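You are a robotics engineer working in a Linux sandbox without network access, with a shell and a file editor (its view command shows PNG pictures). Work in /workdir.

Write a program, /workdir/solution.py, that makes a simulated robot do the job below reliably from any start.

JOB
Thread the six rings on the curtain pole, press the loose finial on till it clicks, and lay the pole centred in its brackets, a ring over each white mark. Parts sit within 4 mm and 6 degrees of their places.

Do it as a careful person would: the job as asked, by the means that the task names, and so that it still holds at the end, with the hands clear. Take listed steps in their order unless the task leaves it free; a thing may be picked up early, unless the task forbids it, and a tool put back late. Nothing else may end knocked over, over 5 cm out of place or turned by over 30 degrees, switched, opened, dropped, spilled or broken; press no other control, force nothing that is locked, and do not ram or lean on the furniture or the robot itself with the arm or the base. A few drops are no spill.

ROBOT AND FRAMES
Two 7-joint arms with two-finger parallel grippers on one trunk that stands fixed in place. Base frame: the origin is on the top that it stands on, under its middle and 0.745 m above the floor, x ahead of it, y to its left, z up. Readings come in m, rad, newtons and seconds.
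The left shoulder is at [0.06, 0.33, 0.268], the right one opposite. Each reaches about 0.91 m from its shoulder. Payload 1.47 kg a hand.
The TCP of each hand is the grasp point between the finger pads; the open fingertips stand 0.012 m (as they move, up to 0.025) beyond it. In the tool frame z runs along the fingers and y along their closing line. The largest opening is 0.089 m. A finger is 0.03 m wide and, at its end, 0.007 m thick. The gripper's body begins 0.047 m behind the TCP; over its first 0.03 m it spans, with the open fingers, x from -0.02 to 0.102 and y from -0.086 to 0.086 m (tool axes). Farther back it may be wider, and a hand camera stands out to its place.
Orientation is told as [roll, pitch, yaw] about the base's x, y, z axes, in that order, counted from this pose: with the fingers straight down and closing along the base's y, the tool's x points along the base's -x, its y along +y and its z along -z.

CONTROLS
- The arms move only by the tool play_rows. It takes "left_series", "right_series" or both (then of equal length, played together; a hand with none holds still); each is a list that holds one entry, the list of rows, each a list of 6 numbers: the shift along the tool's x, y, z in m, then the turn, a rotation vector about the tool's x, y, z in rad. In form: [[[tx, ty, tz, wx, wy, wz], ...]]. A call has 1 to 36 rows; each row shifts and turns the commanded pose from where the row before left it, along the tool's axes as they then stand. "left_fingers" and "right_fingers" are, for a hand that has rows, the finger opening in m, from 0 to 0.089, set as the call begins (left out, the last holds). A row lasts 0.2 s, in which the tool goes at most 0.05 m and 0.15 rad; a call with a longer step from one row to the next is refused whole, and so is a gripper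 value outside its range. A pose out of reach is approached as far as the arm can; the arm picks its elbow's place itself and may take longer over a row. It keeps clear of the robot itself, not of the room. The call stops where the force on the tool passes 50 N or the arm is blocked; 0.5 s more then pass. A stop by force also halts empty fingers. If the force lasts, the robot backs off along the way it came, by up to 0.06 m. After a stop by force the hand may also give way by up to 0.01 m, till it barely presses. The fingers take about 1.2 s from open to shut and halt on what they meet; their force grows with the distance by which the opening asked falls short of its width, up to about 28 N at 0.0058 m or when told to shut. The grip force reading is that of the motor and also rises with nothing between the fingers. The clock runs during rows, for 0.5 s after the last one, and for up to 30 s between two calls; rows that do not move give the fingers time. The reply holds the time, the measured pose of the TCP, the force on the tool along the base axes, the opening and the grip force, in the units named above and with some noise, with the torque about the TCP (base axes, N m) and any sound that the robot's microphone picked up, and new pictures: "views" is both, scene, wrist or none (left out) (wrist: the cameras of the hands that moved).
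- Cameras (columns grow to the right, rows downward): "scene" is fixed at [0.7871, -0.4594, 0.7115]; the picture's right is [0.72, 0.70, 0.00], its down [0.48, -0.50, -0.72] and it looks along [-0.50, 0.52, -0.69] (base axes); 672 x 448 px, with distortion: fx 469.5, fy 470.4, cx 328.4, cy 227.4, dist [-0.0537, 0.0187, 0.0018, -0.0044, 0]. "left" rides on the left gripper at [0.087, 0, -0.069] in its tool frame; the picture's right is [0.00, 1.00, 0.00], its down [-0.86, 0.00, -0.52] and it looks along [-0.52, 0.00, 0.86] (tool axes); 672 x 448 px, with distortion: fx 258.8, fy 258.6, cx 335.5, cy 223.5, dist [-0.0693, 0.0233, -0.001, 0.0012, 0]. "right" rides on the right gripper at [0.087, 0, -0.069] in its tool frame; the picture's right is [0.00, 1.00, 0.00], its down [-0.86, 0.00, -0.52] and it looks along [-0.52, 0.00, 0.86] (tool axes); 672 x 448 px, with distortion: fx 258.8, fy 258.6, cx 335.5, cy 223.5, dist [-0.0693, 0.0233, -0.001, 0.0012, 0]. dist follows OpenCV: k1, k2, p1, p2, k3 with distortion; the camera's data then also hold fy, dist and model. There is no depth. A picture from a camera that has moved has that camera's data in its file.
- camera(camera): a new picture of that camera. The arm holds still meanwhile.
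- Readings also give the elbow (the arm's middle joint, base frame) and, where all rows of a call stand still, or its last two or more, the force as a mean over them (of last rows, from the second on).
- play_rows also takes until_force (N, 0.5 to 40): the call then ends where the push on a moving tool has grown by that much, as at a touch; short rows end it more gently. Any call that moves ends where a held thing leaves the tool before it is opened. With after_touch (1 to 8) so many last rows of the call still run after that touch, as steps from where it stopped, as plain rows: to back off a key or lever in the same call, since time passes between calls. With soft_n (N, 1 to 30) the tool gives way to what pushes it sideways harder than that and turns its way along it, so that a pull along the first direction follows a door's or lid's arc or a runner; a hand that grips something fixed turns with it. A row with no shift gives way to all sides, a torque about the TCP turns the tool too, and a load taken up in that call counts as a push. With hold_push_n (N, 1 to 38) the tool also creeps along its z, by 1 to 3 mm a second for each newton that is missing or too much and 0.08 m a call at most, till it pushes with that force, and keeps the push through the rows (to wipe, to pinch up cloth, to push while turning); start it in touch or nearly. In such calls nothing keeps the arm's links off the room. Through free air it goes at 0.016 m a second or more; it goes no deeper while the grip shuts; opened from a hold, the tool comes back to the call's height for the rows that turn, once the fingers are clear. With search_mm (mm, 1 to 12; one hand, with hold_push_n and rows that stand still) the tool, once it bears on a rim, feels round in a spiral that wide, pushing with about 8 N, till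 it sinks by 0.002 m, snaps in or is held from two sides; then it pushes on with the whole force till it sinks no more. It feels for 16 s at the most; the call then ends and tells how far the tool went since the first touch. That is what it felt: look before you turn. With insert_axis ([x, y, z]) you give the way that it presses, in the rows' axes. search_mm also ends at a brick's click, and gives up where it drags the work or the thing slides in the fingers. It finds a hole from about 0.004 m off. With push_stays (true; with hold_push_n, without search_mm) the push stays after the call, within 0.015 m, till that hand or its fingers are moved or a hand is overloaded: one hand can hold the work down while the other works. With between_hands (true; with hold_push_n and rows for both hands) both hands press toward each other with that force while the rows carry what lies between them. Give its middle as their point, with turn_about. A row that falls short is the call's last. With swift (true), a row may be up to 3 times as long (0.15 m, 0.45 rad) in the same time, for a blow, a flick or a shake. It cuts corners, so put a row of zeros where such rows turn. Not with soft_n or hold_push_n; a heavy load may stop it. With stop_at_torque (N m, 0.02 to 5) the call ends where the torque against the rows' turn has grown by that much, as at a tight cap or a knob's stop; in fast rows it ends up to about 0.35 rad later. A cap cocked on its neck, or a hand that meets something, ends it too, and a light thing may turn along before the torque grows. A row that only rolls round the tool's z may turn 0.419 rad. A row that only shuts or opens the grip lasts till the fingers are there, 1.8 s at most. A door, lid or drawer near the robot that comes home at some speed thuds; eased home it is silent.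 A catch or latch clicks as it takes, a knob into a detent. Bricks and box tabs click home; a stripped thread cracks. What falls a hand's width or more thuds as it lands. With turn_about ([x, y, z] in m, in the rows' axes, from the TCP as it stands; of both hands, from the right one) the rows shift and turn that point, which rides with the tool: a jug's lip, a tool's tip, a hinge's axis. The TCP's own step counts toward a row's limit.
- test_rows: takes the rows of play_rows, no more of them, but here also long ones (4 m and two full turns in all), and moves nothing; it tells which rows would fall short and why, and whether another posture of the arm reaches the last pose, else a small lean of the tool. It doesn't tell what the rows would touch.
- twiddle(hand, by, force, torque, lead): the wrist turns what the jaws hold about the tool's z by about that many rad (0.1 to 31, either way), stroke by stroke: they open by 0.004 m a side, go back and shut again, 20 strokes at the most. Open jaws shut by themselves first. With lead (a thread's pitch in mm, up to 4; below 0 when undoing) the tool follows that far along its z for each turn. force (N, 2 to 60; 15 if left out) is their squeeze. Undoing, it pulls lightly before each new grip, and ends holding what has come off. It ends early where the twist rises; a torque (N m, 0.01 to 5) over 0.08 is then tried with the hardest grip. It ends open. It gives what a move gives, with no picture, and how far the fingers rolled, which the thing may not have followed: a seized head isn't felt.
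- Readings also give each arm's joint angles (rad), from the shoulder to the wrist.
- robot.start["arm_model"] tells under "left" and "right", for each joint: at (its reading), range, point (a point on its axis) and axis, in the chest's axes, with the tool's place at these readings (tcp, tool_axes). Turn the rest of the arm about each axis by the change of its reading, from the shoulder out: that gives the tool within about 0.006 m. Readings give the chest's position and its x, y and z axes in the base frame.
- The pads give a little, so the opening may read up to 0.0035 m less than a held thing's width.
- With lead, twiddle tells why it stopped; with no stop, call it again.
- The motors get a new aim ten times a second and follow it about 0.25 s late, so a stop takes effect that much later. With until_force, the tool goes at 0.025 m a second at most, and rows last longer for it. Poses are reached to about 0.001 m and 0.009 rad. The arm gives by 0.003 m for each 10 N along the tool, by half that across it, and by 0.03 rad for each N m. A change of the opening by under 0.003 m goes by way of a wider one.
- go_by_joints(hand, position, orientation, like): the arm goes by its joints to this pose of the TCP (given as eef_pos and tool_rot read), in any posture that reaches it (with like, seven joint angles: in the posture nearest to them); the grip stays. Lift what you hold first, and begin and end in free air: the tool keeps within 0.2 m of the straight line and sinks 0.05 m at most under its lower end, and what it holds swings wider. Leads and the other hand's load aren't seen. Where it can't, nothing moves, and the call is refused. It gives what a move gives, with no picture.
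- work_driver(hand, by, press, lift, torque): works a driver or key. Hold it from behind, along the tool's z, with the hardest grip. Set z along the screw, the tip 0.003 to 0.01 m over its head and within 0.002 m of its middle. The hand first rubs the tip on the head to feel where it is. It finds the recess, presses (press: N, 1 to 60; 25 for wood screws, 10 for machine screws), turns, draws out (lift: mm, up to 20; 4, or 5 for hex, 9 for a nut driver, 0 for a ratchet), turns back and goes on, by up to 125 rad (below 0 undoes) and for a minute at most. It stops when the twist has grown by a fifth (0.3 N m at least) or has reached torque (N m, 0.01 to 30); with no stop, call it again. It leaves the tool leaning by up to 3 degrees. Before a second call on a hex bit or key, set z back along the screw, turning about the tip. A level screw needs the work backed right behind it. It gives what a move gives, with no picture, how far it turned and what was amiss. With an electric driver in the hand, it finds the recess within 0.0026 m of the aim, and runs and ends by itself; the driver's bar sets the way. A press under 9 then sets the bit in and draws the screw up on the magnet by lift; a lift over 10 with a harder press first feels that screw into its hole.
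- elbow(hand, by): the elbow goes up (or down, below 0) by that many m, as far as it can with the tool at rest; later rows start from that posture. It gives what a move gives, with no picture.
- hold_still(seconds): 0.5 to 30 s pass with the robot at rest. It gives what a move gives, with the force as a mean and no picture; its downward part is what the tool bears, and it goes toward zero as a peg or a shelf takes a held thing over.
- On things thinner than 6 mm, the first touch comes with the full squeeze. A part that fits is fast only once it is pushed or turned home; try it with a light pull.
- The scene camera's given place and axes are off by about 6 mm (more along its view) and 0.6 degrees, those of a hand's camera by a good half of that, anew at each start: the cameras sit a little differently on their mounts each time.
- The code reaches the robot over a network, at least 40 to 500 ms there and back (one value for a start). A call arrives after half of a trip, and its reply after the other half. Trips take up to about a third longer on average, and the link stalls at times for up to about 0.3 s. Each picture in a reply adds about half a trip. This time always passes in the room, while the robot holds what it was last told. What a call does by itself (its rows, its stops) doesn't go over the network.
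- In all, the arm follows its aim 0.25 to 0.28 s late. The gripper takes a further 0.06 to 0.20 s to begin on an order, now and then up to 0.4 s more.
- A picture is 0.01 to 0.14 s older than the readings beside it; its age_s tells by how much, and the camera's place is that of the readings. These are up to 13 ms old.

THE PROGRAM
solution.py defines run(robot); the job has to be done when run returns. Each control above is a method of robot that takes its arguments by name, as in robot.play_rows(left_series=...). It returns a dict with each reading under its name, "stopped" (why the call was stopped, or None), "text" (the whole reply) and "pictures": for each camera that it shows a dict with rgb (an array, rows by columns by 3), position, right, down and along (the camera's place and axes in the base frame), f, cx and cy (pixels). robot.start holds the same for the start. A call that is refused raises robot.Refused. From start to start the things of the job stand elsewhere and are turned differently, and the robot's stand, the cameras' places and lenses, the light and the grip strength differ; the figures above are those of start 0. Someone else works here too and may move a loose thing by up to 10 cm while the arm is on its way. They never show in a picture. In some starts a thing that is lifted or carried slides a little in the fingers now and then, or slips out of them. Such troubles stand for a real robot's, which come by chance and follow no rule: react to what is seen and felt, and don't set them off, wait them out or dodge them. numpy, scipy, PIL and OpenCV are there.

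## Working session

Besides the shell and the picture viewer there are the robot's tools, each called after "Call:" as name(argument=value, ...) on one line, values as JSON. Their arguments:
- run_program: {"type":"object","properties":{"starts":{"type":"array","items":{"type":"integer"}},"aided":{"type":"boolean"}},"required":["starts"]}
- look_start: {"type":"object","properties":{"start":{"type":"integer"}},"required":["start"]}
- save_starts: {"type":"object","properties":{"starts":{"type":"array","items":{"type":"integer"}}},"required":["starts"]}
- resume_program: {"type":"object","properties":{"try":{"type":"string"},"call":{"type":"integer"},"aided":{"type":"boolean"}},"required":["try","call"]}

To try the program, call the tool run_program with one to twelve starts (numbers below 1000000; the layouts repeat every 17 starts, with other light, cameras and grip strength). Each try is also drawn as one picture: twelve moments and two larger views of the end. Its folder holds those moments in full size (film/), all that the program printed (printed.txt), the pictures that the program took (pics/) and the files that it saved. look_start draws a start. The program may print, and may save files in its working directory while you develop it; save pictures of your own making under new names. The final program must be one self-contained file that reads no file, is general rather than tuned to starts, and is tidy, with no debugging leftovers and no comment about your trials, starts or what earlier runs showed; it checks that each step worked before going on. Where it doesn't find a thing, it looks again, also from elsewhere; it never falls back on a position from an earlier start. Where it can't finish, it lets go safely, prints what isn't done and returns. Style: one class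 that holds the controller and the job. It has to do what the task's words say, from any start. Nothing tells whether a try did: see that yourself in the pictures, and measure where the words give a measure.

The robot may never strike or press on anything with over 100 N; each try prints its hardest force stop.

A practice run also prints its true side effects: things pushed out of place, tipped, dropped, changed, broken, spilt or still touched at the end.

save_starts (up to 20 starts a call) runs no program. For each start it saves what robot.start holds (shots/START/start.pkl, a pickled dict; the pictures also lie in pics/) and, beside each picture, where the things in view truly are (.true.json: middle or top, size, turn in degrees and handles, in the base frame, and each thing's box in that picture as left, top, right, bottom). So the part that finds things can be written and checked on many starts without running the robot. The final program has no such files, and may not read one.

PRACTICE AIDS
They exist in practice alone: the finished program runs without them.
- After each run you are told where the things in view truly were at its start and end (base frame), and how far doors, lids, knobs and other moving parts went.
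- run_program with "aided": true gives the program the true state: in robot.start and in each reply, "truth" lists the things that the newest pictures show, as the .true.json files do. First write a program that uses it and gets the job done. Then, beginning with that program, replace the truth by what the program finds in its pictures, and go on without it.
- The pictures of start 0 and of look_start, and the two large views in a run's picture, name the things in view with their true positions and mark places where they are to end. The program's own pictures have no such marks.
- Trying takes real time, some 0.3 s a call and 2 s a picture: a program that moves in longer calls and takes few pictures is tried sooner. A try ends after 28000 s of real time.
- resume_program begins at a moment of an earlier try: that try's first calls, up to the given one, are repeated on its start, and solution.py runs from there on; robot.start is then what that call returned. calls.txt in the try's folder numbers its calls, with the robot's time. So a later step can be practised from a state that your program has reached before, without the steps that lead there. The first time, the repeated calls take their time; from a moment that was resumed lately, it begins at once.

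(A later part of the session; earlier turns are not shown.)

```bash
cd /workdir && wc -l dev/p1.py dev/p2.py dev/dbg.py dev/mock.py dev/t42.py && cat dev/p2.py
```

```text
  509 dev/p1.py
  824 dev/p2.py
  101 dev/dbg.py
   80 dev/mock.py
   22 dev/t42.py
 1536 total


def ring_aims(places, shift):
    """The places on the pole nearest to the marks that the rings can slide to while it lies shifted so."""
    stops = vec(-COLLAR - 0.003, -FORK - shift, FORK - shift, COLLAR + 0.003)
    bays = np.searchsorted(stops[1:3], places)
    aims = np.clip(MARKS, stops[bays] + 0.013, stops[bays + 1] - 0.013)
    for bay in range(3):
        group = np.flatnonzero(bays == bay)
        for k in group[1:]:
            aims[k] = max(aims[k], aims[k - 1] + 0.025)
        for n, k in enumerate(group[::-1]):
            aims[k] = min(aims[k], stops[bay + 1] - 0.013 - 0.025 * n)
    return aims


def strays(places):
    """Which rings would be on the wrong side of a bracket, or on one, if the pole lay centred."""
    beyond = (np.abs(places) - FORK) * np.where(np.abs(MARKS) > FORK, 1, -1)
    return (beyond < 0.011) | ((np.abs(MARKS) > FORK) & (places * MARKS < 0))


def choose_shift(places, failed):
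    """How far off centre to lay the pole: not at all once every ring is on its own side of the brackets."""
    def cost(shift):
        room = np.abs(np.abs(places + shift) - FORK).min()
        crowding = 1000 * max(0.0115 - room, 0) + 100 * max(0.015 - room, 0)
        doubt = 0.6 * sum(abs(shift - other) < 0.01 for other in failed)
        if strays(places).any():
            return crowding + doubt + strays(ring_aims(places, shift)).sum() - 5 * abs(shift)
        return crowding + doubt + 110 * abs(shift)

    return min(np.arange(-32, 33) / 1000, key=cost)


def stroke(axes, about, angle):
    """Tool axes at the start and end of a turn by that angle, which lies mostly on its positive side."""
    return [turn(about * (0.2 * abs(angle) + part * angle)) @ axes for part in (-0.5, 0.5)]


# ---------------------------------------------------------------- the robot at work

class CurtainPoleJob:
    """The controller and the job. A step that goes wrong raises RuntimeError and is tried again."""

    def __init__(self, robot):
        self.robot = robot
        self.readings = dict(robot.start)
        self.mounts = {}
        self.balances = {}
        self.batten = None
        self.held = {LEFT: None, RIGHT: None}
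        self.rack = None
        self.pole = None
        self.finial = None
        self.finial_grip = None
        self.ring_places = None
        self.bank = 0.0
        self.failed_shifts = []
        self.clicked = False
        self.capped = False
        self.laid = False
        self.rollings = 0
        self.ring_passes = 0
        self.setbacks = Counter()

    # ------------------------------------------------------------ moving

    def call(self, control, **arguments):
        """Use a control, keep its readings, follow what the hands hold and notice what has left them."""
        try:
            reply = getattr(self.robot, control)(**arguments)
        except self.robot.Refused as refusal:
            raise RuntimeError(f'the robot refused a move ({refusal})') from refusal
        self.readings.update(reply)
        self.clicked |= 'snap' in reply['text'] or 'click' in reply['text']
        for hand, part in self.held.items():
            if part and self.readings[hand + '_width'] < 0.6 * part.width:
                self.held[hand] = None
                raise RuntimeError(f'the {hand} hand lost what it held')
        if self.held[LEFT]:
            self.pole = self.where_held(LEFT)
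        if self.held[RIGHT]:
            self.finial = self.where_held(RIGHT)
        return reply

    def pose(self, hand):
        axes = Rotation.from_euler('xyz', self.readings[hand + '_tool_rot']).as_matrix() @ DOWN
        return vec(*self.readings[hand + '_eef_pos']), axes

    def at(self, x, y, z):
        """A place given from the batten's middle: ahead, to the left, and above the table."""
        return vec(*self.batten[:2], 0) + self.heading() @ vec(x, y, z)

    def place_of(self, points):
        return (points - self.at(0, 0, 0)) @ self.heading()

    def heading(self):
        return turn(Z * self.batten[2])

    def way(self, hand, goal, axes, point):
        """The straight way of a point of the tool, turning as the wrist allows: length, angle and poses along it."""
        position, start_axes = self.pose(hand)
        start = position + start_axes @ point
        yaw0, lean0, _ = yaw_and_lean(hand, position, start_axes)
        yaw1, lean1, _ = yaw_and_lean(hand, goal - axes @ point, axes)
        swing = abs(yaw1 - yaw0) + norm(lean1 - lean0)

        def pose_at(part):
            turned = turn(Z * (yaw0 + part * (yaw1 - yaw0))) @ turn(lean0 + part * (lean1 - lean0)) @ DOWN
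            return start + part * (goal - start) - turned @ point, turned

        return norm(goal - start) + swing * norm(point), swing, pose_at

    def rows_to(self, hand, goal, axes, point, step):
        length, swing, pose_at = self.way(hand, goal, axes, point)
        count = int(max(length / step, swing / min(0.14, 0.03 + 3 * step))) + 1
        poses = [self.pose(hand)] + [pose_at((k + 1) / count) for k in range(count)]
        return [[*((there - here) @ now).tolist(), *Rotation.from_matrix(now.T @ then).as_rotvec().tolist()]
                for (here, now), (there, then) in zip(poses, poses[1:])] + [[0.0] * 6]

    def miss(self, hand, goal, axes, point):
        position, now = self.pose(hand)
        return norm(position + now @ point - goal) + 0.15 * angle_of(now.T @ axes)

    def play(self, hand, rows, **options):
        """Play any number of rows. Returns False where something felt in the hand ended them."""
        for first in range(0, len(rows), 36):
            stop = self.call('play_rows', **{hand + '_series': [rows[first:first + 36]]}, **options)['stopped']
            if stop and ('as was asked' in stop or 'left the tool' in stop):
                return False
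            if stop:
                raise RuntimeError(f'the {hand} arm was stopped ({stop})')
        return True

    def raise_elbow(self, hand):
        """Put the elbow back up where it has swung out to one side."""
        position, axes = self.pose(hand)
        across = unit(np.cross(Z, position - WRIST * axes[:, 2] - SHOULDERS[hand]))
        if abs((self.readings[hand + '_elbow'] - SHOULDERS[hand]) @ across) > 0.035:
            self.call('elbow', hand=hand, by=0.2)

    def cruise(self, hand, goal, axes, point, step, options):
        """Cover all but the last stretch of a long way, keeping the elbow up and in front."""
        for _ in range(8):
            length, swing, pose_at = self.way(hand, goal, axes, point)
            stretches = np.ceil(max(length / 0.22, swing / 1.0))
            if length > 0.1 or swing > 0.5:
                self.raise_elbow(hand)
            if stretches < 2:
                return
            position, turned = pose_at(1 / stretches)
            position = position + elbow_room(hand, position, turned)
            self.play(hand, self.rows_to(hand, position, turned, 0 * Z, step)[:-1], **options)

    def move(self, hand, goal, axes=None, point=0 * Z, step=0.045, touch=None, fingers=None, exact=False, strict=True):
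        """Take a point of the tool to the goal. Returns False where a touch of that many newtons ended the move.

        One reading may be noise, so a touch counts once it is felt again at the same place.
        """
        axes = self.pose(hand)[1] if axes is None else axes
        options = {} if fingers is None else {hand + '_fingers': fingers}
        if touch:
            options['until_force'] = touch
        elif step > 0.02:
            self.cruise(hand, goal, axes, point, step, options)
        touches = []
        for _ in range(3 if exact else 1):
            while not self.play(hand, self.rows_to(hand, goal, axes, point, step), **options):
                touches.append(self.pose(hand)[0])
                if len(touches) > 3 or (len(touches) > 1 and norm(touches[-1] - touches[-2]) < 0.0025):
                    return False
            if touches or self.miss(hand, goal, axes, point) < 0.0005:
                break
        if strict and self.miss(hand, goal, axes, point) > 0.02:
            raise RuntimeError(f'the {hand} arm fell short')
        return True

    def shift(self, hand, by, **options):
        return self.move(hand, self.pose(hand)[0] + by, **options)

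    def rise(self, hand, step):
        """Lift the hand from among the things."""
        position, axes = self.pose(hand)
        if position[2] < 0.125:
            above = position * (1, 1, 0) + 0.15 * Z
            self.move(hand, above + elbow_room(hand, above, axes), step=step, strict=False)

    def travel(self, hand, goal, axes, point=0 * Z, **options):
        self.rise(hand, 0.02)
        return self.move(hand, goal, axes, point, **options)

    def park(self, hand):
        """Take a hand out of the other one's way; a pole with rings goes low over the empty ring holders."""
        if hand == RIGHT or not self.held[LEFT]:
            self.travel(hand, self.at(0.12 + 0.02 * SIDE[hand], SIDE[hand] * 0.42, 0.25), facing(180), strict=False,
                        step=0.03 if self.held[hand] else 0.045)
        elif self.ring_places is not None and not self.over_holders():
            self.hold_pole_across()
            self.hold_pole_across(0.33, 0.09)

    def set_fingers(self, hand, opening):
        self.call('play_rows', **{hand + '_series': [[[0.0] * 6]], hand + '_fingers': opening})
        return self.readings[hand + '_width']

    def release(self, hand, opening):
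        """Open the fingers and draw them back."""
        self.held[hand] = None
        self.set_fingers(hand, opening)
        self.shift(hand, -0.06 * self.pose(hand)[1][:, 2], step=0.02)

    def note_held(self, hand, part):
        """Keep a part's place in the axes of the hand that holds it."""
        position, axes = self.pose(hand)
        self.held[hand] = body((part.origin - position) @ axes, part.axis @ axes)
        self.held[hand].width = self.readings[hand + '_width']

    def where_held(self, hand):
        position, axes = self.pose(hand)
        return body(position + axes @ self.held[hand].origin, axes @ self.held[hand].axis)

    # ------------------------------------------------------------ looking

    def look(self, camera):
        view = make_view(camera, self.call('camera', camera=camera)['pictures'][camera], self.balances.get(camera))
        return remounted(view, self.mounts.get(camera, np.zeros(6)))

    def look_from(self, hand, eye, axes):
        eye = eye + elbow_room(hand, eye - axes @ CAMERA, axes)
        self.travel(hand, eye, axes, CAMERA, strict=False, fingers=None if self.held[hand] else OPEN)
        return self.look(hand)

    def look_over(self, hand, eye, yaw=180, pitch=0):
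        """A picture from a place and at a yaw that count from the batten."""
        return self.look_from(hand, self.at(*eye), self.heading() @ facing(yaw, pitch))

    def search(self, hand, near=None):
        """Overviews from one place after another, the first above where the thing should be."""
        if near is not None:
            yield self.look_from(hand, vec(near[0] + 0.08, near[1], 0.32), facing(180))
        for x, y in ((0.16, 0.3), (0.16, 0.0), (0.04, 0.4), (0.02, 0.1), (0.12, -0.15)):
            yield self.look_over(hand, (x, SIDE[hand] * y, 0.36))
        yield self.look('scene')

    def find_batten(self):
        for x, y in ((0.46, -0.12), (0.52, -0.28), (0.5, 0.02), (0.38, -0.12), (0.6, -0.15)):
            view = self.look_from(RIGHT, vec(x, y, 0.38), facing(180))
            guess = see_batten(view)
            if guess is not None:
                batten, _, support = fit_batten([view], guess, (8, 5, 3, 2))
                if support > 0.4:
                    self.batten, self.balances[RIGHT] = batten, view.balance
                    return
        raise RuntimeError('the batten was not found')

    def check_batten(self, views):
        """Follow the batten, which is loose, in pictures that show most of its marks."""
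        batten, _, support = fit_batten(views, self.batten, (6, 3, 2))
        if support < 0.35:
            self.park(LEFT)
            self.find_batten()
            raise RuntimeError('the batten was no longer where it had been')
        self.batten = batten

    def survey(self):
        """Turn both hands to the middle of their range, find the batten and calibrate the cameras on its marks."""
        for hand, position in ((RIGHT, [0.38, -0.5, 0.28]), (LEFT, [0.42, 0.25, 0.28])):
            self.call('go_by_joints', hand=hand, position=position, orientation=[0.0, 0.0, np.pi],
                      like=[0, 0, 0, 2.1, 0, 1.2, 0])
        self.find_batten()
        views = []
        for hand in (RIGHT, LEFT):
            views.append(self.look_over(hand, (0.05, 0, 0.3)))
            self.balances[hand] = views[-1].balance
            views += [self.look_over(hand, (0.01, -0.12, 0.23), 90), self.look_over(hand, (0.14, 0, 0.22), 180, -20),
                      self.look_over(hand, (0.01, 0.12, 0.23), 270)]
            self.park(hand)
        batten, mounts, support = fit_batten(views, self.batten, (10, 10, 6, 4, 2, 2), (LEFT, RIGHT))
        if support < 0.5:
            raise RuntimeError('the cameras could not be calibrated')
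        self.batten, self.mounts = batten, mounts

    def find_rack(self):
        """Find the row of six standing rings. Its axis is made to point to the robot."""
        for view in self.search(LEFT, self.at(0.05, 0.3, 0)):
            guess = see_rack(view)
            if guess is None:
                continue
            views = [self.look_from(LEFT, guess.origin + eye, facing(yaw))
                     for eye, yaw in (((0.0, 0.0, 0.2), 270), ((0.14, -0.02, 0.2), 180))]
            rack, scores = fit_rack(views, guess)
            if scores.min() > 0.2:
                self.rack = body(rack.origin, -rack.axis)
                self.dbg = scores
                return
        raise RuntimeError('six rings standing in a row were not found')

    def far_end(self):
        return CAPPED_END if self.capped else BARE_END

    def find_pole(self):
        """Find the pole wherever it lies. Returns the pictures that it was measured in."""
        for view in self.search(LEFT, self.at(0.1, 0, 0) if self.pole is None else self.pole.origin):
            guess = see_pole(view, 0.04)
            if guess is None:
                continue
            yaw = np.degrees(np.arctan2(-guess.axis[0], guess.axis[1]))
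            axes, ahead = facing(180 + yaw), turn(Z * yaw * DEG) @ X
            middle = guess.origin * (1, 1, 0) + 0.03 * guess.axis
            views = [self.look_from(LEFT, middle + x * ahead + z * Z, axes) for x, z in ((0.11, 0.27), (0.0, 0.31))]
            pole = fit_pole(views, guess, self.far_end())
            if pole:
                self.pole = pole
                return views
        raise RuntimeError('the pole was not found')
< truncated lines 323-546 >
...),
                                      key=lambda grip: grip.cost)
        above = (grip.spot - 0.07 * grip.axes[:, 2]) * (1, 1, 0) + 0.15 * Z
        self.travel(RIGHT, above + elbow_room(RIGHT, above, grip.axes), grip.axes, fingers=grip.width + 0.014)
        self.move(RIGHT, grip.spot, grip.axes, grip.point + 0.05 * Z, step=0.02, exact=True)
        if contrast([self.look(RIGHT)], 'brass', BEAD, self.finial.origin, Z)[0] < 0.4:
            raise RuntimeError('the finial is no longer where it was')
        self.move(RIGHT, grip.spot, grip.axes, grip.point, step=0.004, touch=4)
        if abs(self.set_fingers(RIGHT, 0.0) - grip.width) > 0.004:
            self.release(RIGHT, grip.width + 0.014)
            raise RuntimeError('the fingers missed the finial')
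        self.note_held(RIGHT, self.finial)
        self.held[RIGHT].origin[1] -= (grip.spot - self.pose(RIGHT)[0]) @ grip.axes[:, 1]
        self.shift(RIGHT, 0.04 * Z, step=0.012)
        if not grip.fit:
            self.put_finial_down()

    def put_finial_down(self):
        """Set the finial on the free end of the board, leaning as it did when it was picked up."""
        grip, place = self.finial_grip, self.at(0.1, -0.3, BOARD_TOP + BALL_RADIUS)
        was, now = (np.arctan2(*(spot - SHOULDERS[RIGHT])[1::-1]) for spot in (grip.spot, place))
        axes, ball = turn(Z * (now - was)) @ grip.axes, self.held[RIGHT].origin
        self.travel(RIGHT, place + 0.11 * Z, axes, ball, step=0.03)
        self.move(RIGHT, place + 0.035 * Z, axes, ball, step=0.015)
        self.move(RIGHT, place - 0.002 * Z, axes, ball, step=0.003, touch=3)
        self.release(RIGHT, grip.width + 0.014)

    def measure_held_finial(self):
        """Show the finial to the left camera from two sides to find how it sits in the right hand."""
        own, views = [], []
        for yaw in (215, 160):
            axes = self.heading() @ turn(X * 30 * DEG) @ facing(yaw)
            self.travel(RIGHT, self.at(0.075, -0.1, 0.115), axes, self.held[RIGHT].origin, step=0.022)
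            if not views:
                self.hold_pole_across()
                self.carry(self.at(0.1, 0.08, 0.2), self.pole.axis * (1, 1, 0))
            own.append(seen_from(self.look(RIGHT), *self.pose(RIGHT)))
            views.append(seen_from(self.look(LEFT), *self.pose(RIGHT)))
        finial = fit_held_finial(own, views, self.held[RIGHT])
        if finial is None:
            raise RuntimeError('the finial was not seen in the hand')
        self.held[RIGHT].origin, self.held[RIGHT].axis = finial.origin, finial.axis

    def offer_finial(self, depth, aside=(0, 0), step=0.03, grip=None, **options):
        """Hold the finial in line with the pole, its mouth so far over the tip and so far to the side and up."""
        pole, grip = self.where_held(LEFT), grip or self.held[RIGHT]
        own = frame(pole.axis)
        axes = frame(-pole.axis, own[:, 2] + 0.6 * own[:, 1]) @ frame(grip.axis, CAMERA - grip.origin).T
        goal = pole.origin + own @ vec(TIP - depth, *aside)
        return self.move(RIGHT, goal, axes, grip.origin + MOUTH * grip.axis, step, **options)

    def finial_depth(self):
        pole, finial = self.where_held(LEFT), self.where_held(RIGHT)
        return TIP - (finial.origin + MOUTH * finial.axis - pole.origin) @ pole.axis

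    def face_pole_tip(self):
        """Hold the pole out with its tip to the right and measure it with the right camera from both sides.

        The hand banks, so that part of the finial's leverage will bear on the pads and not on their friction.
        """
        self.travel(RIGHT, self.at(0.07, -0.2, 0.16), facing(200), step=0.03)
        self.bank = 36 * DEG
        self.carry(self.at(0.07, 0.21, 0.15), self.heading() @ -Y)
        ahead = body(0.01 * Z, Z)
        self.offer_finial(-0.09, (0, 0.03), grip=ahead)
        views = [self.look(LEFT)]
        for aside in ((0.045, -0.015), (-0.045, 0.03)):
            self.offer_finial(-0.035, aside, grip=ahead)
            finial = self.where_held(RIGHT)
            views.append(without(self.look(RIGHT), finial.origin + vec(0, 0.02, 0.033)[:, None] * finial.axis,
                                 (0.018, 0.015, 0.015)))
        self.measure_held_pole(views)

    def press_finial(self):
        """Press the finial on. Where it meets the rim of the tip, it is offered again a little to one side."""
        self.measure_held_finial()
        self.face_pole_tip()
        self.offer_finial(-0.04)
        self.clicked = False
        for k in range(7):
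            aside = 0.0013 * np.sqrt(k) * vec(np.sin(2.4 * k), np.cos(2.4 * k))
            self.offer_finial(-0.005, aside, 0.01, exact=True)
            self.offer_finial(SOCKET + 0.002, aside, 0.001, touch=2)
            if not self.clicked and self.finial_depth() > 0.004:
                self.offer_finial(SOCKET + 0.008, aside, 0.001, touch=5)
            self.dbg = aside, self.finial_depth()
            if self.clicked:
                self.capped = True
                self.release(RIGHT, 0.06)
                self.park(RIGHT)
                return
            self.shift(RIGHT, (self.finial_depth() + 0.008) * self.pole.axis, step=0.003)
        self.offer_finial(-0.06)
        raise RuntimeError('the finial did not click')

    # ------------------------------------------------------------ the brackets

    def lay_pole(self):
        """Lower the pole into the brackets so that no ring comes down on one."""
        self.park(RIGHT)
        self.hold_pole_along(0)
        self.carry(self.at(0, 0, 0.17), self.heading() @ Y, 0.015)
        views = [self.look_over(RIGHT, (0.24, -0.25, 0.29), 180, -22),
                 self.look_over(RIGHT, (0.24, -0.06, 0.29), 155, -25), self.look(LEFT)]
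        self.check_batten(views[:2])
        rings = fit_rings(views[:2], self.measure_held_pole(views))
        self.dbg = rings
        places = [ring.place for ring in rings if ring.score > 0.25]
        if len(places) > 3:
            self.ring_places = np.pad(places, (0, len(MARKS) - len(places)), 'edge')
        shift, along = choose_shift(self.ring_places, self.failed_shifts), self.heading() @ Y
        self.carry(self.at(0, shift, SEAT + 0.06), along, 0.012)
        self.measure_held_pole([self.look(RIGHT), self.look(LEFT)])
        if self.carry(self.at(0, shift, SEAT + 0.024), along, 0.005, touch=3, exact=True):
            self.carry(self.at(0, shift, SEAT), along, 0.002, touch=6)
        if self.pole.origin[2] > SEAT + 0.006:
            self.failed_shifts.append(shift)
            self.carry(self.at(0, shift, SEAT + 0.06), along, 0.01)
            raise RuntimeError('the pole came down on something')
        self.laid = True
        self.release(LEFT, 0.034)
        self.park(LEFT)

    def inspect(self):
        """Measure batten, pole and rings in the brackets from the front."""
        views = [self.look_over(RIGHT, (0.13, y, 0.19), 180, -28) for y in (-0.105, 0.0, 0.105)]
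        views.append(self.look_over(RIGHT, (0.03, 0.0, 0.3)))
        self.check_batten(views)
        pole = fit_pole(views, body(self.at(0, 0, SEAT), self.heading() @ Y), CAPPED_END)
        if pole is None or max(norm(np.cross(self.at(0, y, SEAT) - pole.origin, pole.axis)) for y in (-FORK, FORK)) > 0.004:
            self.laid = False
            raise RuntimeError('the pole is not seated in its brackets')
        self.pole = pole
        rings = self.find_rings(views)
        fit_eyelets([self.loose_brass(view, 0.001) for view in views], rings)
        for ring in rings:
            ring.y = self.place_of(ring.origin)[1]
            ring.skew = np.arccos(min(ring.axis @ pole.axis, 1))
            ring.yaw = np.arctan(-(ring.axis @ self.heading() @ X) / (ring.axis @ self.heading() @ Y))
        return rings

    def settle_pole(self, slide, roll):
        """Slide the pole along in its brackets and roll it, stroke by stroke; the rings roll along on it."""
        spot, upright, depth = self.reach_round_pole(RIGHT, self.free_stretch(0), 0)
        axis = self.pole.axis
        strokes = int(abs(roll) / (75 * DEG)) + 1
        start, end = stroke(upright, axis, roll / strokes)
        for _ in range(strokes):
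            self.move(RIGHT, spot, start, depth * Z, 0.02, exact=True)
            self.shut_on_pole(RIGHT)
            self.move(RIGHT, spot + 0.0015 * Z, start, depth * Z)
            spot = spot + slide / strokes * axis
            self.move(RIGHT, spot + 0.0015 * Z, end, depth * Z, 0.015)
            self.move(RIGHT, spot, end, depth * Z, 0.001)
            self.set_fingers(RIGHT, 0.03)
        self.move(RIGHT, spot, upright, depth * Z, 0.02)
        self.shift(RIGHT, 0.06 * Z, step=0.02)

    def move_ring(self, y0, start, y1, end, point, width):
        """Pinch a ring at this point of the tool, lift it off the pole a little and set it down elsewhere."""
        centre, goal = self.at(0, y0, SEAT - SAG), self.at(0, y1, SEAT - SAG)
        self.travel(RIGHT, centre, start, point + 0.055 * Z, fingers=width + 0.011, exact=True)
        if self.move(RIGHT, centre, start, point, 0.005, touch=3, exact=True) \
                and abs(self.set_fingers(RIGHT, 0.0) - width) < 0.0035:
            self.move(RIGHT, centre + 0.004 * Z, start, point, 0.004)
            self.move(RIGHT, goal + 0.004 * Z, end, point, 0.012, exact=True)
            self.move(RIGHT, goal + 0.0003 * Z, end, point, 0.002)
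        self.release(RIGHT, width + 0.009)

    def set_ring(self, ring, y, roll):
        """Take a ring to y and roll it, pinched at its front, which squares it."""
        start, end = stroke(self.heading() @ facing(180), self.heading() @ Y, roll)
        front = ring.y + RING_RADIUS * np.sin(ring.yaw)
        beside_fork = min(abs(abs(place) - FORK) for place in (front, y)) < 0.022
        self.move_ring(front, start, y, end, vec(-0.0312 if beside_fork else -0.0297, 0, 0.0165), 2 * TUBE)

    def part_ring(self, ring, y, gap):
        """Take a ring to y from a neighbour that close, held across its width by the very edge of the fingers."""
        square = self.heading() @ facing(270)
        self.move_ring(ring.y, turn(Z * ring.yaw) @ square, y, square, vec(0.015 * np.sign(gap) - gap / 2, 0, 0.0175),
                       2 * (RING_RADIUS + TUBE))

    def set_rings(self, rings, aims, rolls, chosen):
        """Set the chosen rings in an order in which none has to pass another."""
        down = [k for k in chosen if aims[k] <= rings[k].y]
        for k in down + [k for k in chosen if k not in down][::-1]:
            gap = min((other.y - rings[k].y for other in rings if other is not rings[k]), key=abs)
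            if abs(gap) < 0.02:
                self.part_ring(rings[k], aims[k], gap)
            else:
                self.set_ring(rings[k], aims[k], rolls[k])
            rings[k].y = aims[k]

    def arrange(self):
        """Look at the pole in its brackets and do the next thing that it lacks. True once it lacks nothing."""
        rings = self.inspect()
        shift = self.place_of(self.pole.origin)[1]
        places, astray = self.ring_places, strays(self.ring_places)
        aims = ring_aims(places, shift)
        if strays(aims).sum() < astray.sum() and np.diff(np.where(astray, aims, places)).min() > 0.02:
            self.set_rings(rings, aims + shift, np.zeros(6), np.flatnonzero(astray))
            return False
        if astray.any() and np.abs(aims - places).max() > 0.005:
            self.set_rings(rings, aims + shift, np.zeros(6), np.flatnonzero(np.abs(aims - places) > 0.003))
            return False
        if abs(shift) > 0.008 or astray.any():
            self.park(RIGHT)
            self.take_pole()
            return False
        rolls = np.array([ring.roll for ring in rings])
        common = min(rolls, key=lambda roll: np.abs(np.sin((rolls - roll) / 2)).sum()) if self.rollings < 3 else 0
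        if abs(common) > 12 * DEG or abs(shift) > 0.002:
            self.rollings += abs(common) > 12 * DEG
            self.settle_pole(-shift, -common * (RING_RADIUS - TUBE) / POLE_RADIUS)
            return False
        slack = 1 if self.ring_passes < 2 else 1.5
        rolls *= self.ring_passes < 3 and abs(rolls).max() < 60 * DEG
        amiss = [k for k, ring in enumerate(rings)
                 if abs(ring.y - MARKS[k]) > 0.0018 * slack or ring.skew > 3.2 * DEG * slack or abs(rolls[k]) > 5 * DEG]
        self.ring_passes += 1
        self.set_rings(rings, MARKS, np.clip(-rolls, -35 * DEG, 35 * DEG), amiss)
        return not amiss

    # ------------------------------------------------------------ the whole job

    def next_step(self):
        """Do the first step that is still open. True once the job is done."""
        if not self.mounts:
            self.survey()
        elif self.ring_places is None:
            self.thread_rings()
        elif self.laid:
            return self.arrange()
        elif not self.held[LEFT]:
            self.park(RIGHT)
            self.find_rings(self.find_pole())
            self.take_pole()
        elif self.capped:
            self.lay_pole()
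        elif self.held[RIGHT]:
            self.press_finial()
        else:
            self.take_finial()
        return False

    def attempt(self, step, *arguments):
        """Do a step and return its result; a setback is reported and counted instead."""
        try:
            return step(*arguments)
        except RuntimeError as setback:
            print(f'Setback: {setback}.')
            self.setbacks[str(setback).split(' (')[0]] += 1
            return None

    def clear_hand(self, hand):
        if not self.held[hand] and self.readings[hand + '_width'] < 0.02:
            self.set_fingers(hand, 0.03)
        self.park(hand)

    def give_up(self):
        """Put down what the hands hold and tell what is not done."""
        for hand, put_down in ((RIGHT, self.put_finial_down), (LEFT, self.put_pole_down)):
            if self.held[hand]:
                self.attempt(put_down)
            if self.batten is not None:
                self.attempt(self.clear_hand, hand)
        parts = {'threading the rings': self.ring_places is not None, 'pressing the finial on': self.capped,
                 'laying the pole in its brackets': self.laid, 'centring the pole and its rings': False}
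        print('Not done: ' + ', '.join(part for part, done in parts.items() if not done) + '.')

    def run(self):
        for _ in range(40):
            done = self.attempt(self.next_step)
            if done is not False and self.batten is not None:
                for hand in (RIGHT, LEFT):
                    self.attempt(self.clear_hand, hand)
            if done:
                print('Done: the pole lies centred in its brackets, with a ring over each mark.')
                return
            if sum(self.setbacks.values()) > 12 or max(self.setbacks.values(), default=0) > 3:
                break
        self.give_up()


def run(robot):
    CurtainPoleJob(robot).run()
```

```bash
cd /workdir && cat dev/mock.py dev/t42.py dev/dbg.py dev/mk.py dev/ed.py
```

```text
import sys; sys.path.insert(0,'dev'); sys.path.insert(0,'.')
from kin import *
import importlib, sol as S
from sol import *
np.set_printoptions(precision=0,suppress=True,linewidth=200)
LAY=[(.295,-.09),(.295,-.14),(.345,-.09),(.345,-.14),(.345,-.19),(.395,-.04),(.395,-.09),(.395,-.14)]
def ik(h,p,R,like):
    q=np.array(like,float); p0,R0,_,_=fk(h,q)
    return track(h,q,line((p0,R0),(p,R),40))[-1]
class Mock:
    class Refused(Exception): pass
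    def __init__(s,ql,qr):
        s.q={'left':np.array(ql),'right':np.array(qr)}; s.w={'left':.089,'right':.089}; s.trace=[]; s.tag=''; s.start=s.reply(); s.t=0; s.job=None
    def reply(s):
        r={'stopped':None,'text':''}
        for h,q in s.q.items():
            p,R,_,P=fk(h,q); r[h+'_eef_pos']=p; r[h+'_tool_rot']=Ro.from_matrix(R@DOWN).as_euler('xyz'); r[h+'_elbow']=P[3]; r[h+'_joint angles']=q; r[h+'_width']=s.w[h]
        return r
    def note(s):
        j=s.job; s.trace.append((s.tag,s.q['left'].copy(),s.q['right'].copy(),None if j is None or j.held['left'] is None else (j.held['left'].origin.copy(),j.held['left'].axis.copy(),j.capped),
                                 None if j is None or j.held['right'] is None else j.held['right'].origin.copy(), s.t))
    def play_rows(s,**a):
        for h in s.q:
            if h+'_fingers' in a: s.w[h]=max(a[h+'_fingers'],.016 if h=='left' else .034)
            if h+'_series' in a:
                p,R,_,_=fk(h,s.q[h])
                for row in a[h+'_series'][0]:
                    p1=p+R@row[:3]; R1=R@Ro.from_rotvec(row[3:]).as_matrix()
                    s.q[h]=track(h,s.q[h],line((p,R),(p1,R1),3),it=1)[-1]; s.q[h]=track(h,s.q[h],[(p1,R1)],it=1)[-1]; p,R=p1,R1; s.t+=.2; s.note()
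        s.t+=.8
        return s.reply()
    def elbow(s,hand,by):
        q=s.q[hand]; goal=fk(hand,q)[:2]
        for _ in range(40):
            _,_,J,P=fk(hand,q); n=np.linalg.svd(J)[2][-1]
            g=(fk(hand,q+.01*n)[3][3,2]-P[3,2])/.01
            if abs(g)<.012: break
            q=track(hand,q+.04*np.sign(g)*n,[goal])[-1]; s.q[hand]=q; s.note()
        s.t+=1.2
        return s.reply()
def seg(a,b,n=12): return a+(b-a)*np.linspace(0,1,n)[:,None]
def arm_balls(h,q):
    p,R,_,P=fk(h,q)
    pts=[seg(P[1],P[3],6),seg(P[3],P[5],8),seg(P[6],p-.09*R[:,2],5)]; rad=[np.full(6,.06),np.full(8,.06),np.full(5,.05)]
    body=np.array([(x,y,-.062) for x in (0,.04,.085) for y in ((-.066,0,.066) if x==0 else (0,))]+[(0,y,z) for y in (-.035,.035) for z in (-.03,0)])
    pts.append(p+body@R.T); rad.append(np.full(len(body),.025))
    return np.vstack(pts),np.concatenate(rad)
def report(m,b,name=''):
    tags=[]; 
    for t in m.trace:
        if t[0] not in tags: tags.append(t[0])
    for tag in tags:
        T=[t for t in m.trace if t[0]==tag]; ql=np.array([t[1] for t in T]); qr=np.array([t[2] for t in T])
        el=np.array([fk('left',q)[3][3] for q in ql]); er=np.array([fk('right',q)[3][3] for q in qr])
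        aa=[9];pr=[9];post=[9];base=[9];com=[-9];fx=[-9];fz=[0]
        for _,a,c,held,fin,_ in T[::2]:
            (A,ra),(B,rb)=arm_balls('left',a),arm_balls('right',c)
            aa.append((np.linalg.norm(A[:,None]-B,axis=2)-ra[:,None]-rb).min()); post.append(min((np.hypot(*A[:,:2].T)-ra).min(),(np.hypot(*B[:,:2].T)-rb).min()))
            if held:
                p,R,_,_=fk('left',a); o,ax=p+R@held[0],R@held[1]; P=seg(o-.24*ax,o+(.24 if held[2] else .21)*ax,24)
                pr.append((np.linalg.norm(P[:,None]-B,axis=2)-rb-.02).min()); base.append(min(np.hypot(*(P[:,:2]-c).T).min() for c in ((.06,.33),(.06,-.33),(0,0)))); com.append(o[0]-b[0])
            if fin is not None:
                p,R,_,_=fk('right',c); fx.append((p+R@fin)[0]-b[0]); fz.append((p+R@fin)[2])
        d=np.degrees
        print('%-9s %-10s %3.0fs Lj1 %4.0f..%4.0f j2 %3.0f j7 %4.0f..%4.0f | Rj1 %4.0f..%4.0f j7 %4.0f..%4.0f | side %3.0f rear %3.0f %3.0f post %3.0f arms %4.0f pole-R %4.0f pole-base %4.0f mid x %4.0f fin x %4.0f z %3.0f'%(name,tag,T[-1][5]-T[0][5],d(ql[:,0].min()),d(ql[:,0].max()),d(ql[:,1].min()),d(ql[:,6].min()),d(ql[:,6].max()),
          d(qr[:,0].min()),d(qr[:,0].max()),d(qr[:,6].min()),d(qr[:,6].max()),1e3*(b[1]+.66-el[:,1].max()),1e3*(el[:,0].min()-b[0]+.6),1e3*(er[:,0].min()-b[0]+.6),1e3*min(post),1e3*min(aa),min(999,1e3*min(pr)),min(999,1e3*min(base)),max(-99,1e3*max(com)),max(-99,1e3*max(fx)),1e3*max(fz)))
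class Job(CurtainPoleJob):
    def look(self,c): return None
    def measure_held_pole(self,v):
        self.pole=self.where_held(LEFT); return self.pole
def threaded(b,lean=28):
    """state at the end of spearing"""
    ql=ik('left',vec(b[0]+.14,b[1]+.42,.25),facing(180),[0,0,0,2.1,0,1.2,0]); qr=ik('right',vec(b[0]+.1,b[1]-.42,.25),facing(180),[0,0,0,2.1,0,1.2,0])
    m=Mock(ql,qr); j=Job(m); m.job=j; j.batten=vec(*b,0); j.mounts={1:1}
    j.rack=body(j.at(.05,.33,.0305),-X); j.pole=body(j.at(.136,0,.037),Y); m.tag='take'
    j.look_over(LEFT,(.05,.33,.23),270); j.look_over(LEFT,(.19,.31,.23)); j.look_over(LEFT,(.246,.03,.27)); j.look_over(LEFT,(.136,.03,.31))
    spot,axes,depth=j.grasp_axes(LEFT,-.07,lean); j.travel(LEFT,spot+.05*Z,axes,(depth+.05)*Z,fingers=0); j.move(LEFT,spot,axes,depth*Z,step=.02); j.note_held(LEFT,j.pole)
    j.shift(LEFT,.113*Z,step=.012); m.tag='thread'
    j.aim_pole(RACK[0]-.025,.11,.025); j.look_from(RIGHT, j.rack.origin + vec(0.11, -0.28, 0.16), facing(90, -32)); j.aim_pole(RACK[0]-.025,0,.015); j.aim_pole(RACK[5]+.034,0,.015); j.ring_places=np.linspace(-.035,.175,6)
    return m,j
import sys; sys.path.insert(0,'dev')
from mock import *
S.fit_held_finial=lambda own,v,g:g; S.seen_from=lambda *a:None; S.without=lambda *a:None; S.contrast=lambda *a:[1]
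def one(b,fin=(.1,-.3)):
    m,j=threaded(b)
    def find(): j.finial=body(j.at(*fin,.048),-Z); j.look_from(RIGHT,j.at(fin[0]+.1,fin[1]-.07,.21),facing(180))
    j.find_finial=find
    try:
        m.tag='pick'; j.take_finial(); m.tag='show'; j.measure_held_finial(); m.tag='face'; j.face_pole_tip(); m.tag='repark'; j.held[RIGHT]=None; j.park(RIGHT); j.park(LEFT); m.tag='search'; j.look=lambda c:None; list(j.search(RIGHT,j.finial.origin)); m.tag='pick2'; fin=(.05,.12); j.take_finial(); m.tag='show2'; j.measure_held_finial(); j.face_pole_tip(); m.tag='press'; j.offer_finial(-.04); j.offer_finial(.018,step=.01)
        j.capped=True; j.release(RIGHT,.06); j.park(RIGHT); m.tag='swing'
        j.hold_pole_along(0); j.carry(j.at(0,0,.17),Y,.015); m.tag='lay'; j.carry(j.at(0,.03,.075),Y,.015); j.release(LEFT,.034); j.park(LEFT)
    except RuntimeError as e: print('ERR',m.tag,e)
    return m
if __name__=='__main__':
    from multiprocessing import Pool
    L=[LAY[int(k)] for k in sys.argv[1:]] or LAY+[(.295,-.04),(.295,-.19),(.395,-.19)]
    import io,contextlib
    def f(b):
        o=io.StringIO()
        with contextlib.redirect_stdout(o): report(one(b),b,'%d,%d'%(b[0]*1e3,b[1]*1e3))
        return o.getvalue()
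    with Pool(4) as P: print('\n'.join(P.map(f,L)))


# ======== dev wrapper
import pickle, traceback
np.set_printoptions(precision=1, suppress=True, linewidth=220)
import builtins
def log(*a):
    with open('log.txt', 'a') as f: builtins.print(*a, file=f)
def print(*a):
    log(*a); builtins.print(str(a[0])[:150] if 'Traceback' not in str(a[0]) else a[0])
class Dbg(CurtainPoleJob):
    dbg = None; rack = None; tr = {}; ncall = 0; depth = 0
    def call(self, control, **a):
        self.ncall += 1
        try: r = CurtainPoleJob.call(self, control, **a)
        finally:
            q = self.readings
            with open('arms.txt', 'a') as f: f.write(' '.join([str(self.ncall), control] + ['%.4f' % v for h in (LEFT, RIGHT) for k in ('_eef_pos', '_tool_rot', '_elbow', '_joint angles', '_ft_force', '_moment') for v in q[h + k]]) + '\n')
        for l in r['text'].split('\n'):
            if 'heard' in l or (control != 'elbow' and ('short' in l or 'reach' in l or 'clear of' in l)): log('   >> [%d]' % self.ncall, l[:130])
        if 'pictures' in r and r['pictures'] and r.get('truth') is not None:
            new = {}
            for t in r['truth']: new.setdefault(t['name'], []).append(t)
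            self.tr = {**self.tr, **new}
        return r
    def look(self, camera):
        v = CurtainPoleJob.look(self, camera); v.n = self.ncall
        return v
    def move(self, hand, goal, axes=None, point=0 * Z, *a, **k):
        ok = CurtainPoleJob.move(self, hand, goal, axes, point, *a, **k)
        p, R = self.pose(hand); e = p + R @ point - goal
        if not ok: self.say('   touch', hand, e * 1e3, self.readings[hand + '_ft_force'], self.readings[hand + '_moment'])
        elif norm(e) > 0.004: self.say('   off', hand, e * 1e3, self.readings[hand + '_joint angles'])
        return ok
    def say(self, *a): log('[%d %.0fs]' % (self.ncall, self.readings['clock']), *a)
    def perr(self, p):
        t = self.tr.get('curtain pole')
        if not t: return ''
        t = t[0]; c = p.origin - 0.019 * p.axis
        return 'err %s tilt %.1f/%s yaw %.1f/%s' % ((c - t['centre']) * 1e3, np.degrees(np.arccos(p.axis[2])), t['tilt'], np.degrees(np.arctan2(p.axis[1], p.axis[0])), t['yaw'])
    def ferr(self, f):
        t = self.tr.get('loose finial')
        if not t: return ''
        t = t[0]; return 'err %s tilt %.1f/%s' % ((f.origin + 0.011 * f.axis - t['centre']) * 1e3, np.degrees(np.arccos(-f.axis[2])), t['tilt'])
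    def survey(self):
        CurtainPoleJob.survey(self); self.say('survey', self.batten * 1e3, {k: v * 1e3 for k, v in self.mounts.items()}, {k: np.array(v) * 100 for k, v in self.balances.items()})
    def check_batten(self, views):
        b, _, sup = fit_batten(views, self.batten, (6, 3, 2)); self.say('  batten', (b - self.batten) * (1e3, 1e3, 57.3), '%.2f' % sup); CurtainPoleJob.check_batten(self, views)
    def find_rack(self):
        CurtainPoleJob.find_rack(self); r = self.rack; self.say('rack', (r.origin - self.at(0, 0, 0)) * 1e3, r.axis * 1e3, self.dbg * 100)
    def check_rack(self, view):
        try: CurtainPoleJob.check_rack(self, view)
        finally: self.say('  rack check', self.dbg * 100)
    def find_pole(self):
        v = CurtainPoleJob.find_pole(self); self.say('pole', (self.pole.origin - self.at(0, 0, 0)) * 1e3, self.perr(self.pole), '%.2f %.2f' % (self.pole.score, self.pole.support)); return v
    def find_finial(self):
        CurtainPoleJob.find_finial(self); f = self.finial; self.say('finial', (f.origin - self.at(0, 0, 0)) * 1e3, self.ferr(f), '%.2f %.2f' % (f.score, f.support))
    def reach_round_pole(self, *a):
        r = CurtainPoleJob.reach_round_pole(self, *a); self.say('round', a, '%.2f' % self.pole.support); return r
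    def measure_held_pole(self, views):
        o = self.where_held(LEFT); p = CurtainPoleJob.measure_held_pole(self, views)
        self.say(' held pole', 'tip moved', (p.origin + TIP * p.axis - o.origin - TIP * o.axis) * 1e3, self.perr(p), '%.2f' % p.support); return p
    def measure_held_finial(self):
        o = body(self.held[RIGHT].origin, self.held[RIGHT].axis); CurtainPoleJob.measure_held_finial(self); p = self.held[RIGHT]
        self.say(' held finial', 'at', p.origin * 1e3, p.axis * 57.3, 'moved', (p.origin - o.origin) * 1e3, (p.axis - o.axis) * 57.3, self.ferr(self.where_held(RIGHT)))
    def finial_depth(self):
        d = CurtainPoleJob.finial_depth(self); self.say('  depth %.1f' % (d * 1e3), self.clicked, self.readings['right_ft_force']); return d
    def take_finial(self):
        try: CurtainPoleJob.take_finial(self)
        finally:
            g = self.finial_grip
            if g: self.say('finial grip', np.degrees(Rotation.from_matrix(g.axes @ DOWN).as_euler('xyz')), g.point * 1e3, g.width, g.fit, '%.2f' % g.cost)
    def thread_rings(self):
        CurtainPoleJob.thread_rings(self); self.say('threaded', self.ring_places * 1e3)
    def lay_pole(self):
        old = self.ring_places; self.dbg = []
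        try: CurtainPoleJob.lay_pole(self)
        finally: self.say('lay', (self.pole.origin - self.at(0, 0, 0)) * 1e3, 'rings', old * 1e3, np.array([r.place for r in self.dbg]) * 1e3, [int(r.score * 100) for r in self.dbg])
    def inspect(self):
        r = CurtainPoleJob.inspect(self)
        self.say('inspect', self.batten * 1e3, 'shift %.1f' % (self.place_of(self.pole.origin)[1] * 1e3), self.perr(self.pole))
        if r:
            log('    y', np.array([x.y for x in r]) * 1e3, 'skew', np.degrees([x.skew for x in r]), 'roll', np.degrees([x.roll for x in r]), 'sc', [int(x.score * 100) for x in r], [int(x.roll_score * 100) for x in r])
            t = sorted(self.tr.get('curtain ring', []), key=lambda t: t['centre'][1])
            if t: log('    T', np.array([x['centre'][1] - self.batten[1] for x in t]) * 1e3, 'yaw', [x['yaw'] for x in t], 'tilt', [x['tilt'] for x in t])
        return r
    def set_fingers(self, hand, opening):
        w = CurtainPoleJob.set_fingers(self, hand, opening)
        if opening == 0: self.say('    shut', hand, '%.1f' % (w * 1e3))
        return w
    def next_step(self):
        st = {k: v for k, v in vars(self).items() if k not in ('robot', 'readings')}
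        pickle.dump(st, open('state_%03d.pkl' % self.ncall, 'wb'))
        return CurtainPoleJob.next_step(self)

RESUME = None
def run(robot):
    job = Dbg(robot)
    if RESUME: vars(job).update(pickle.loads(RESUME))
    try: job.run()
    except Exception: print(traceback.format_exc(limit=-4))
import sys
s=open('dev/p1.py').read()+open('dev/p2.py').read()
open('sol.py','w').write(s)
if len(sys.argv)>1 and sys.argv[1]=='final': open('solution.py','w').write(s)
else:
    d=open('dev/dbg.py').read()
    if len(sys.argv)>1: d=d.replace('RESUME = None','RESUME = %r'%open(sys.argv[1],'rb').read())
    open('solution.py','w').write(s+d)
def sub(f,*pairs):
    s=open(f).read()
    for a,b in zip(pairs[::2],pairs[1::2]):
        assert s.count(a)==1,(s.count(a),a)
        s=s.replace(a,b)
    open(f,'w').write(s)
def between(f,a,b,new):
    s=open(f).read(); i=s.index(a); j=s.index(b,i+1); open(f,'w').write(s[:i]+new+s[j:])
P1,P2,DB='dev/p1.py','dev/p2.py','dev/dbg.py'
```

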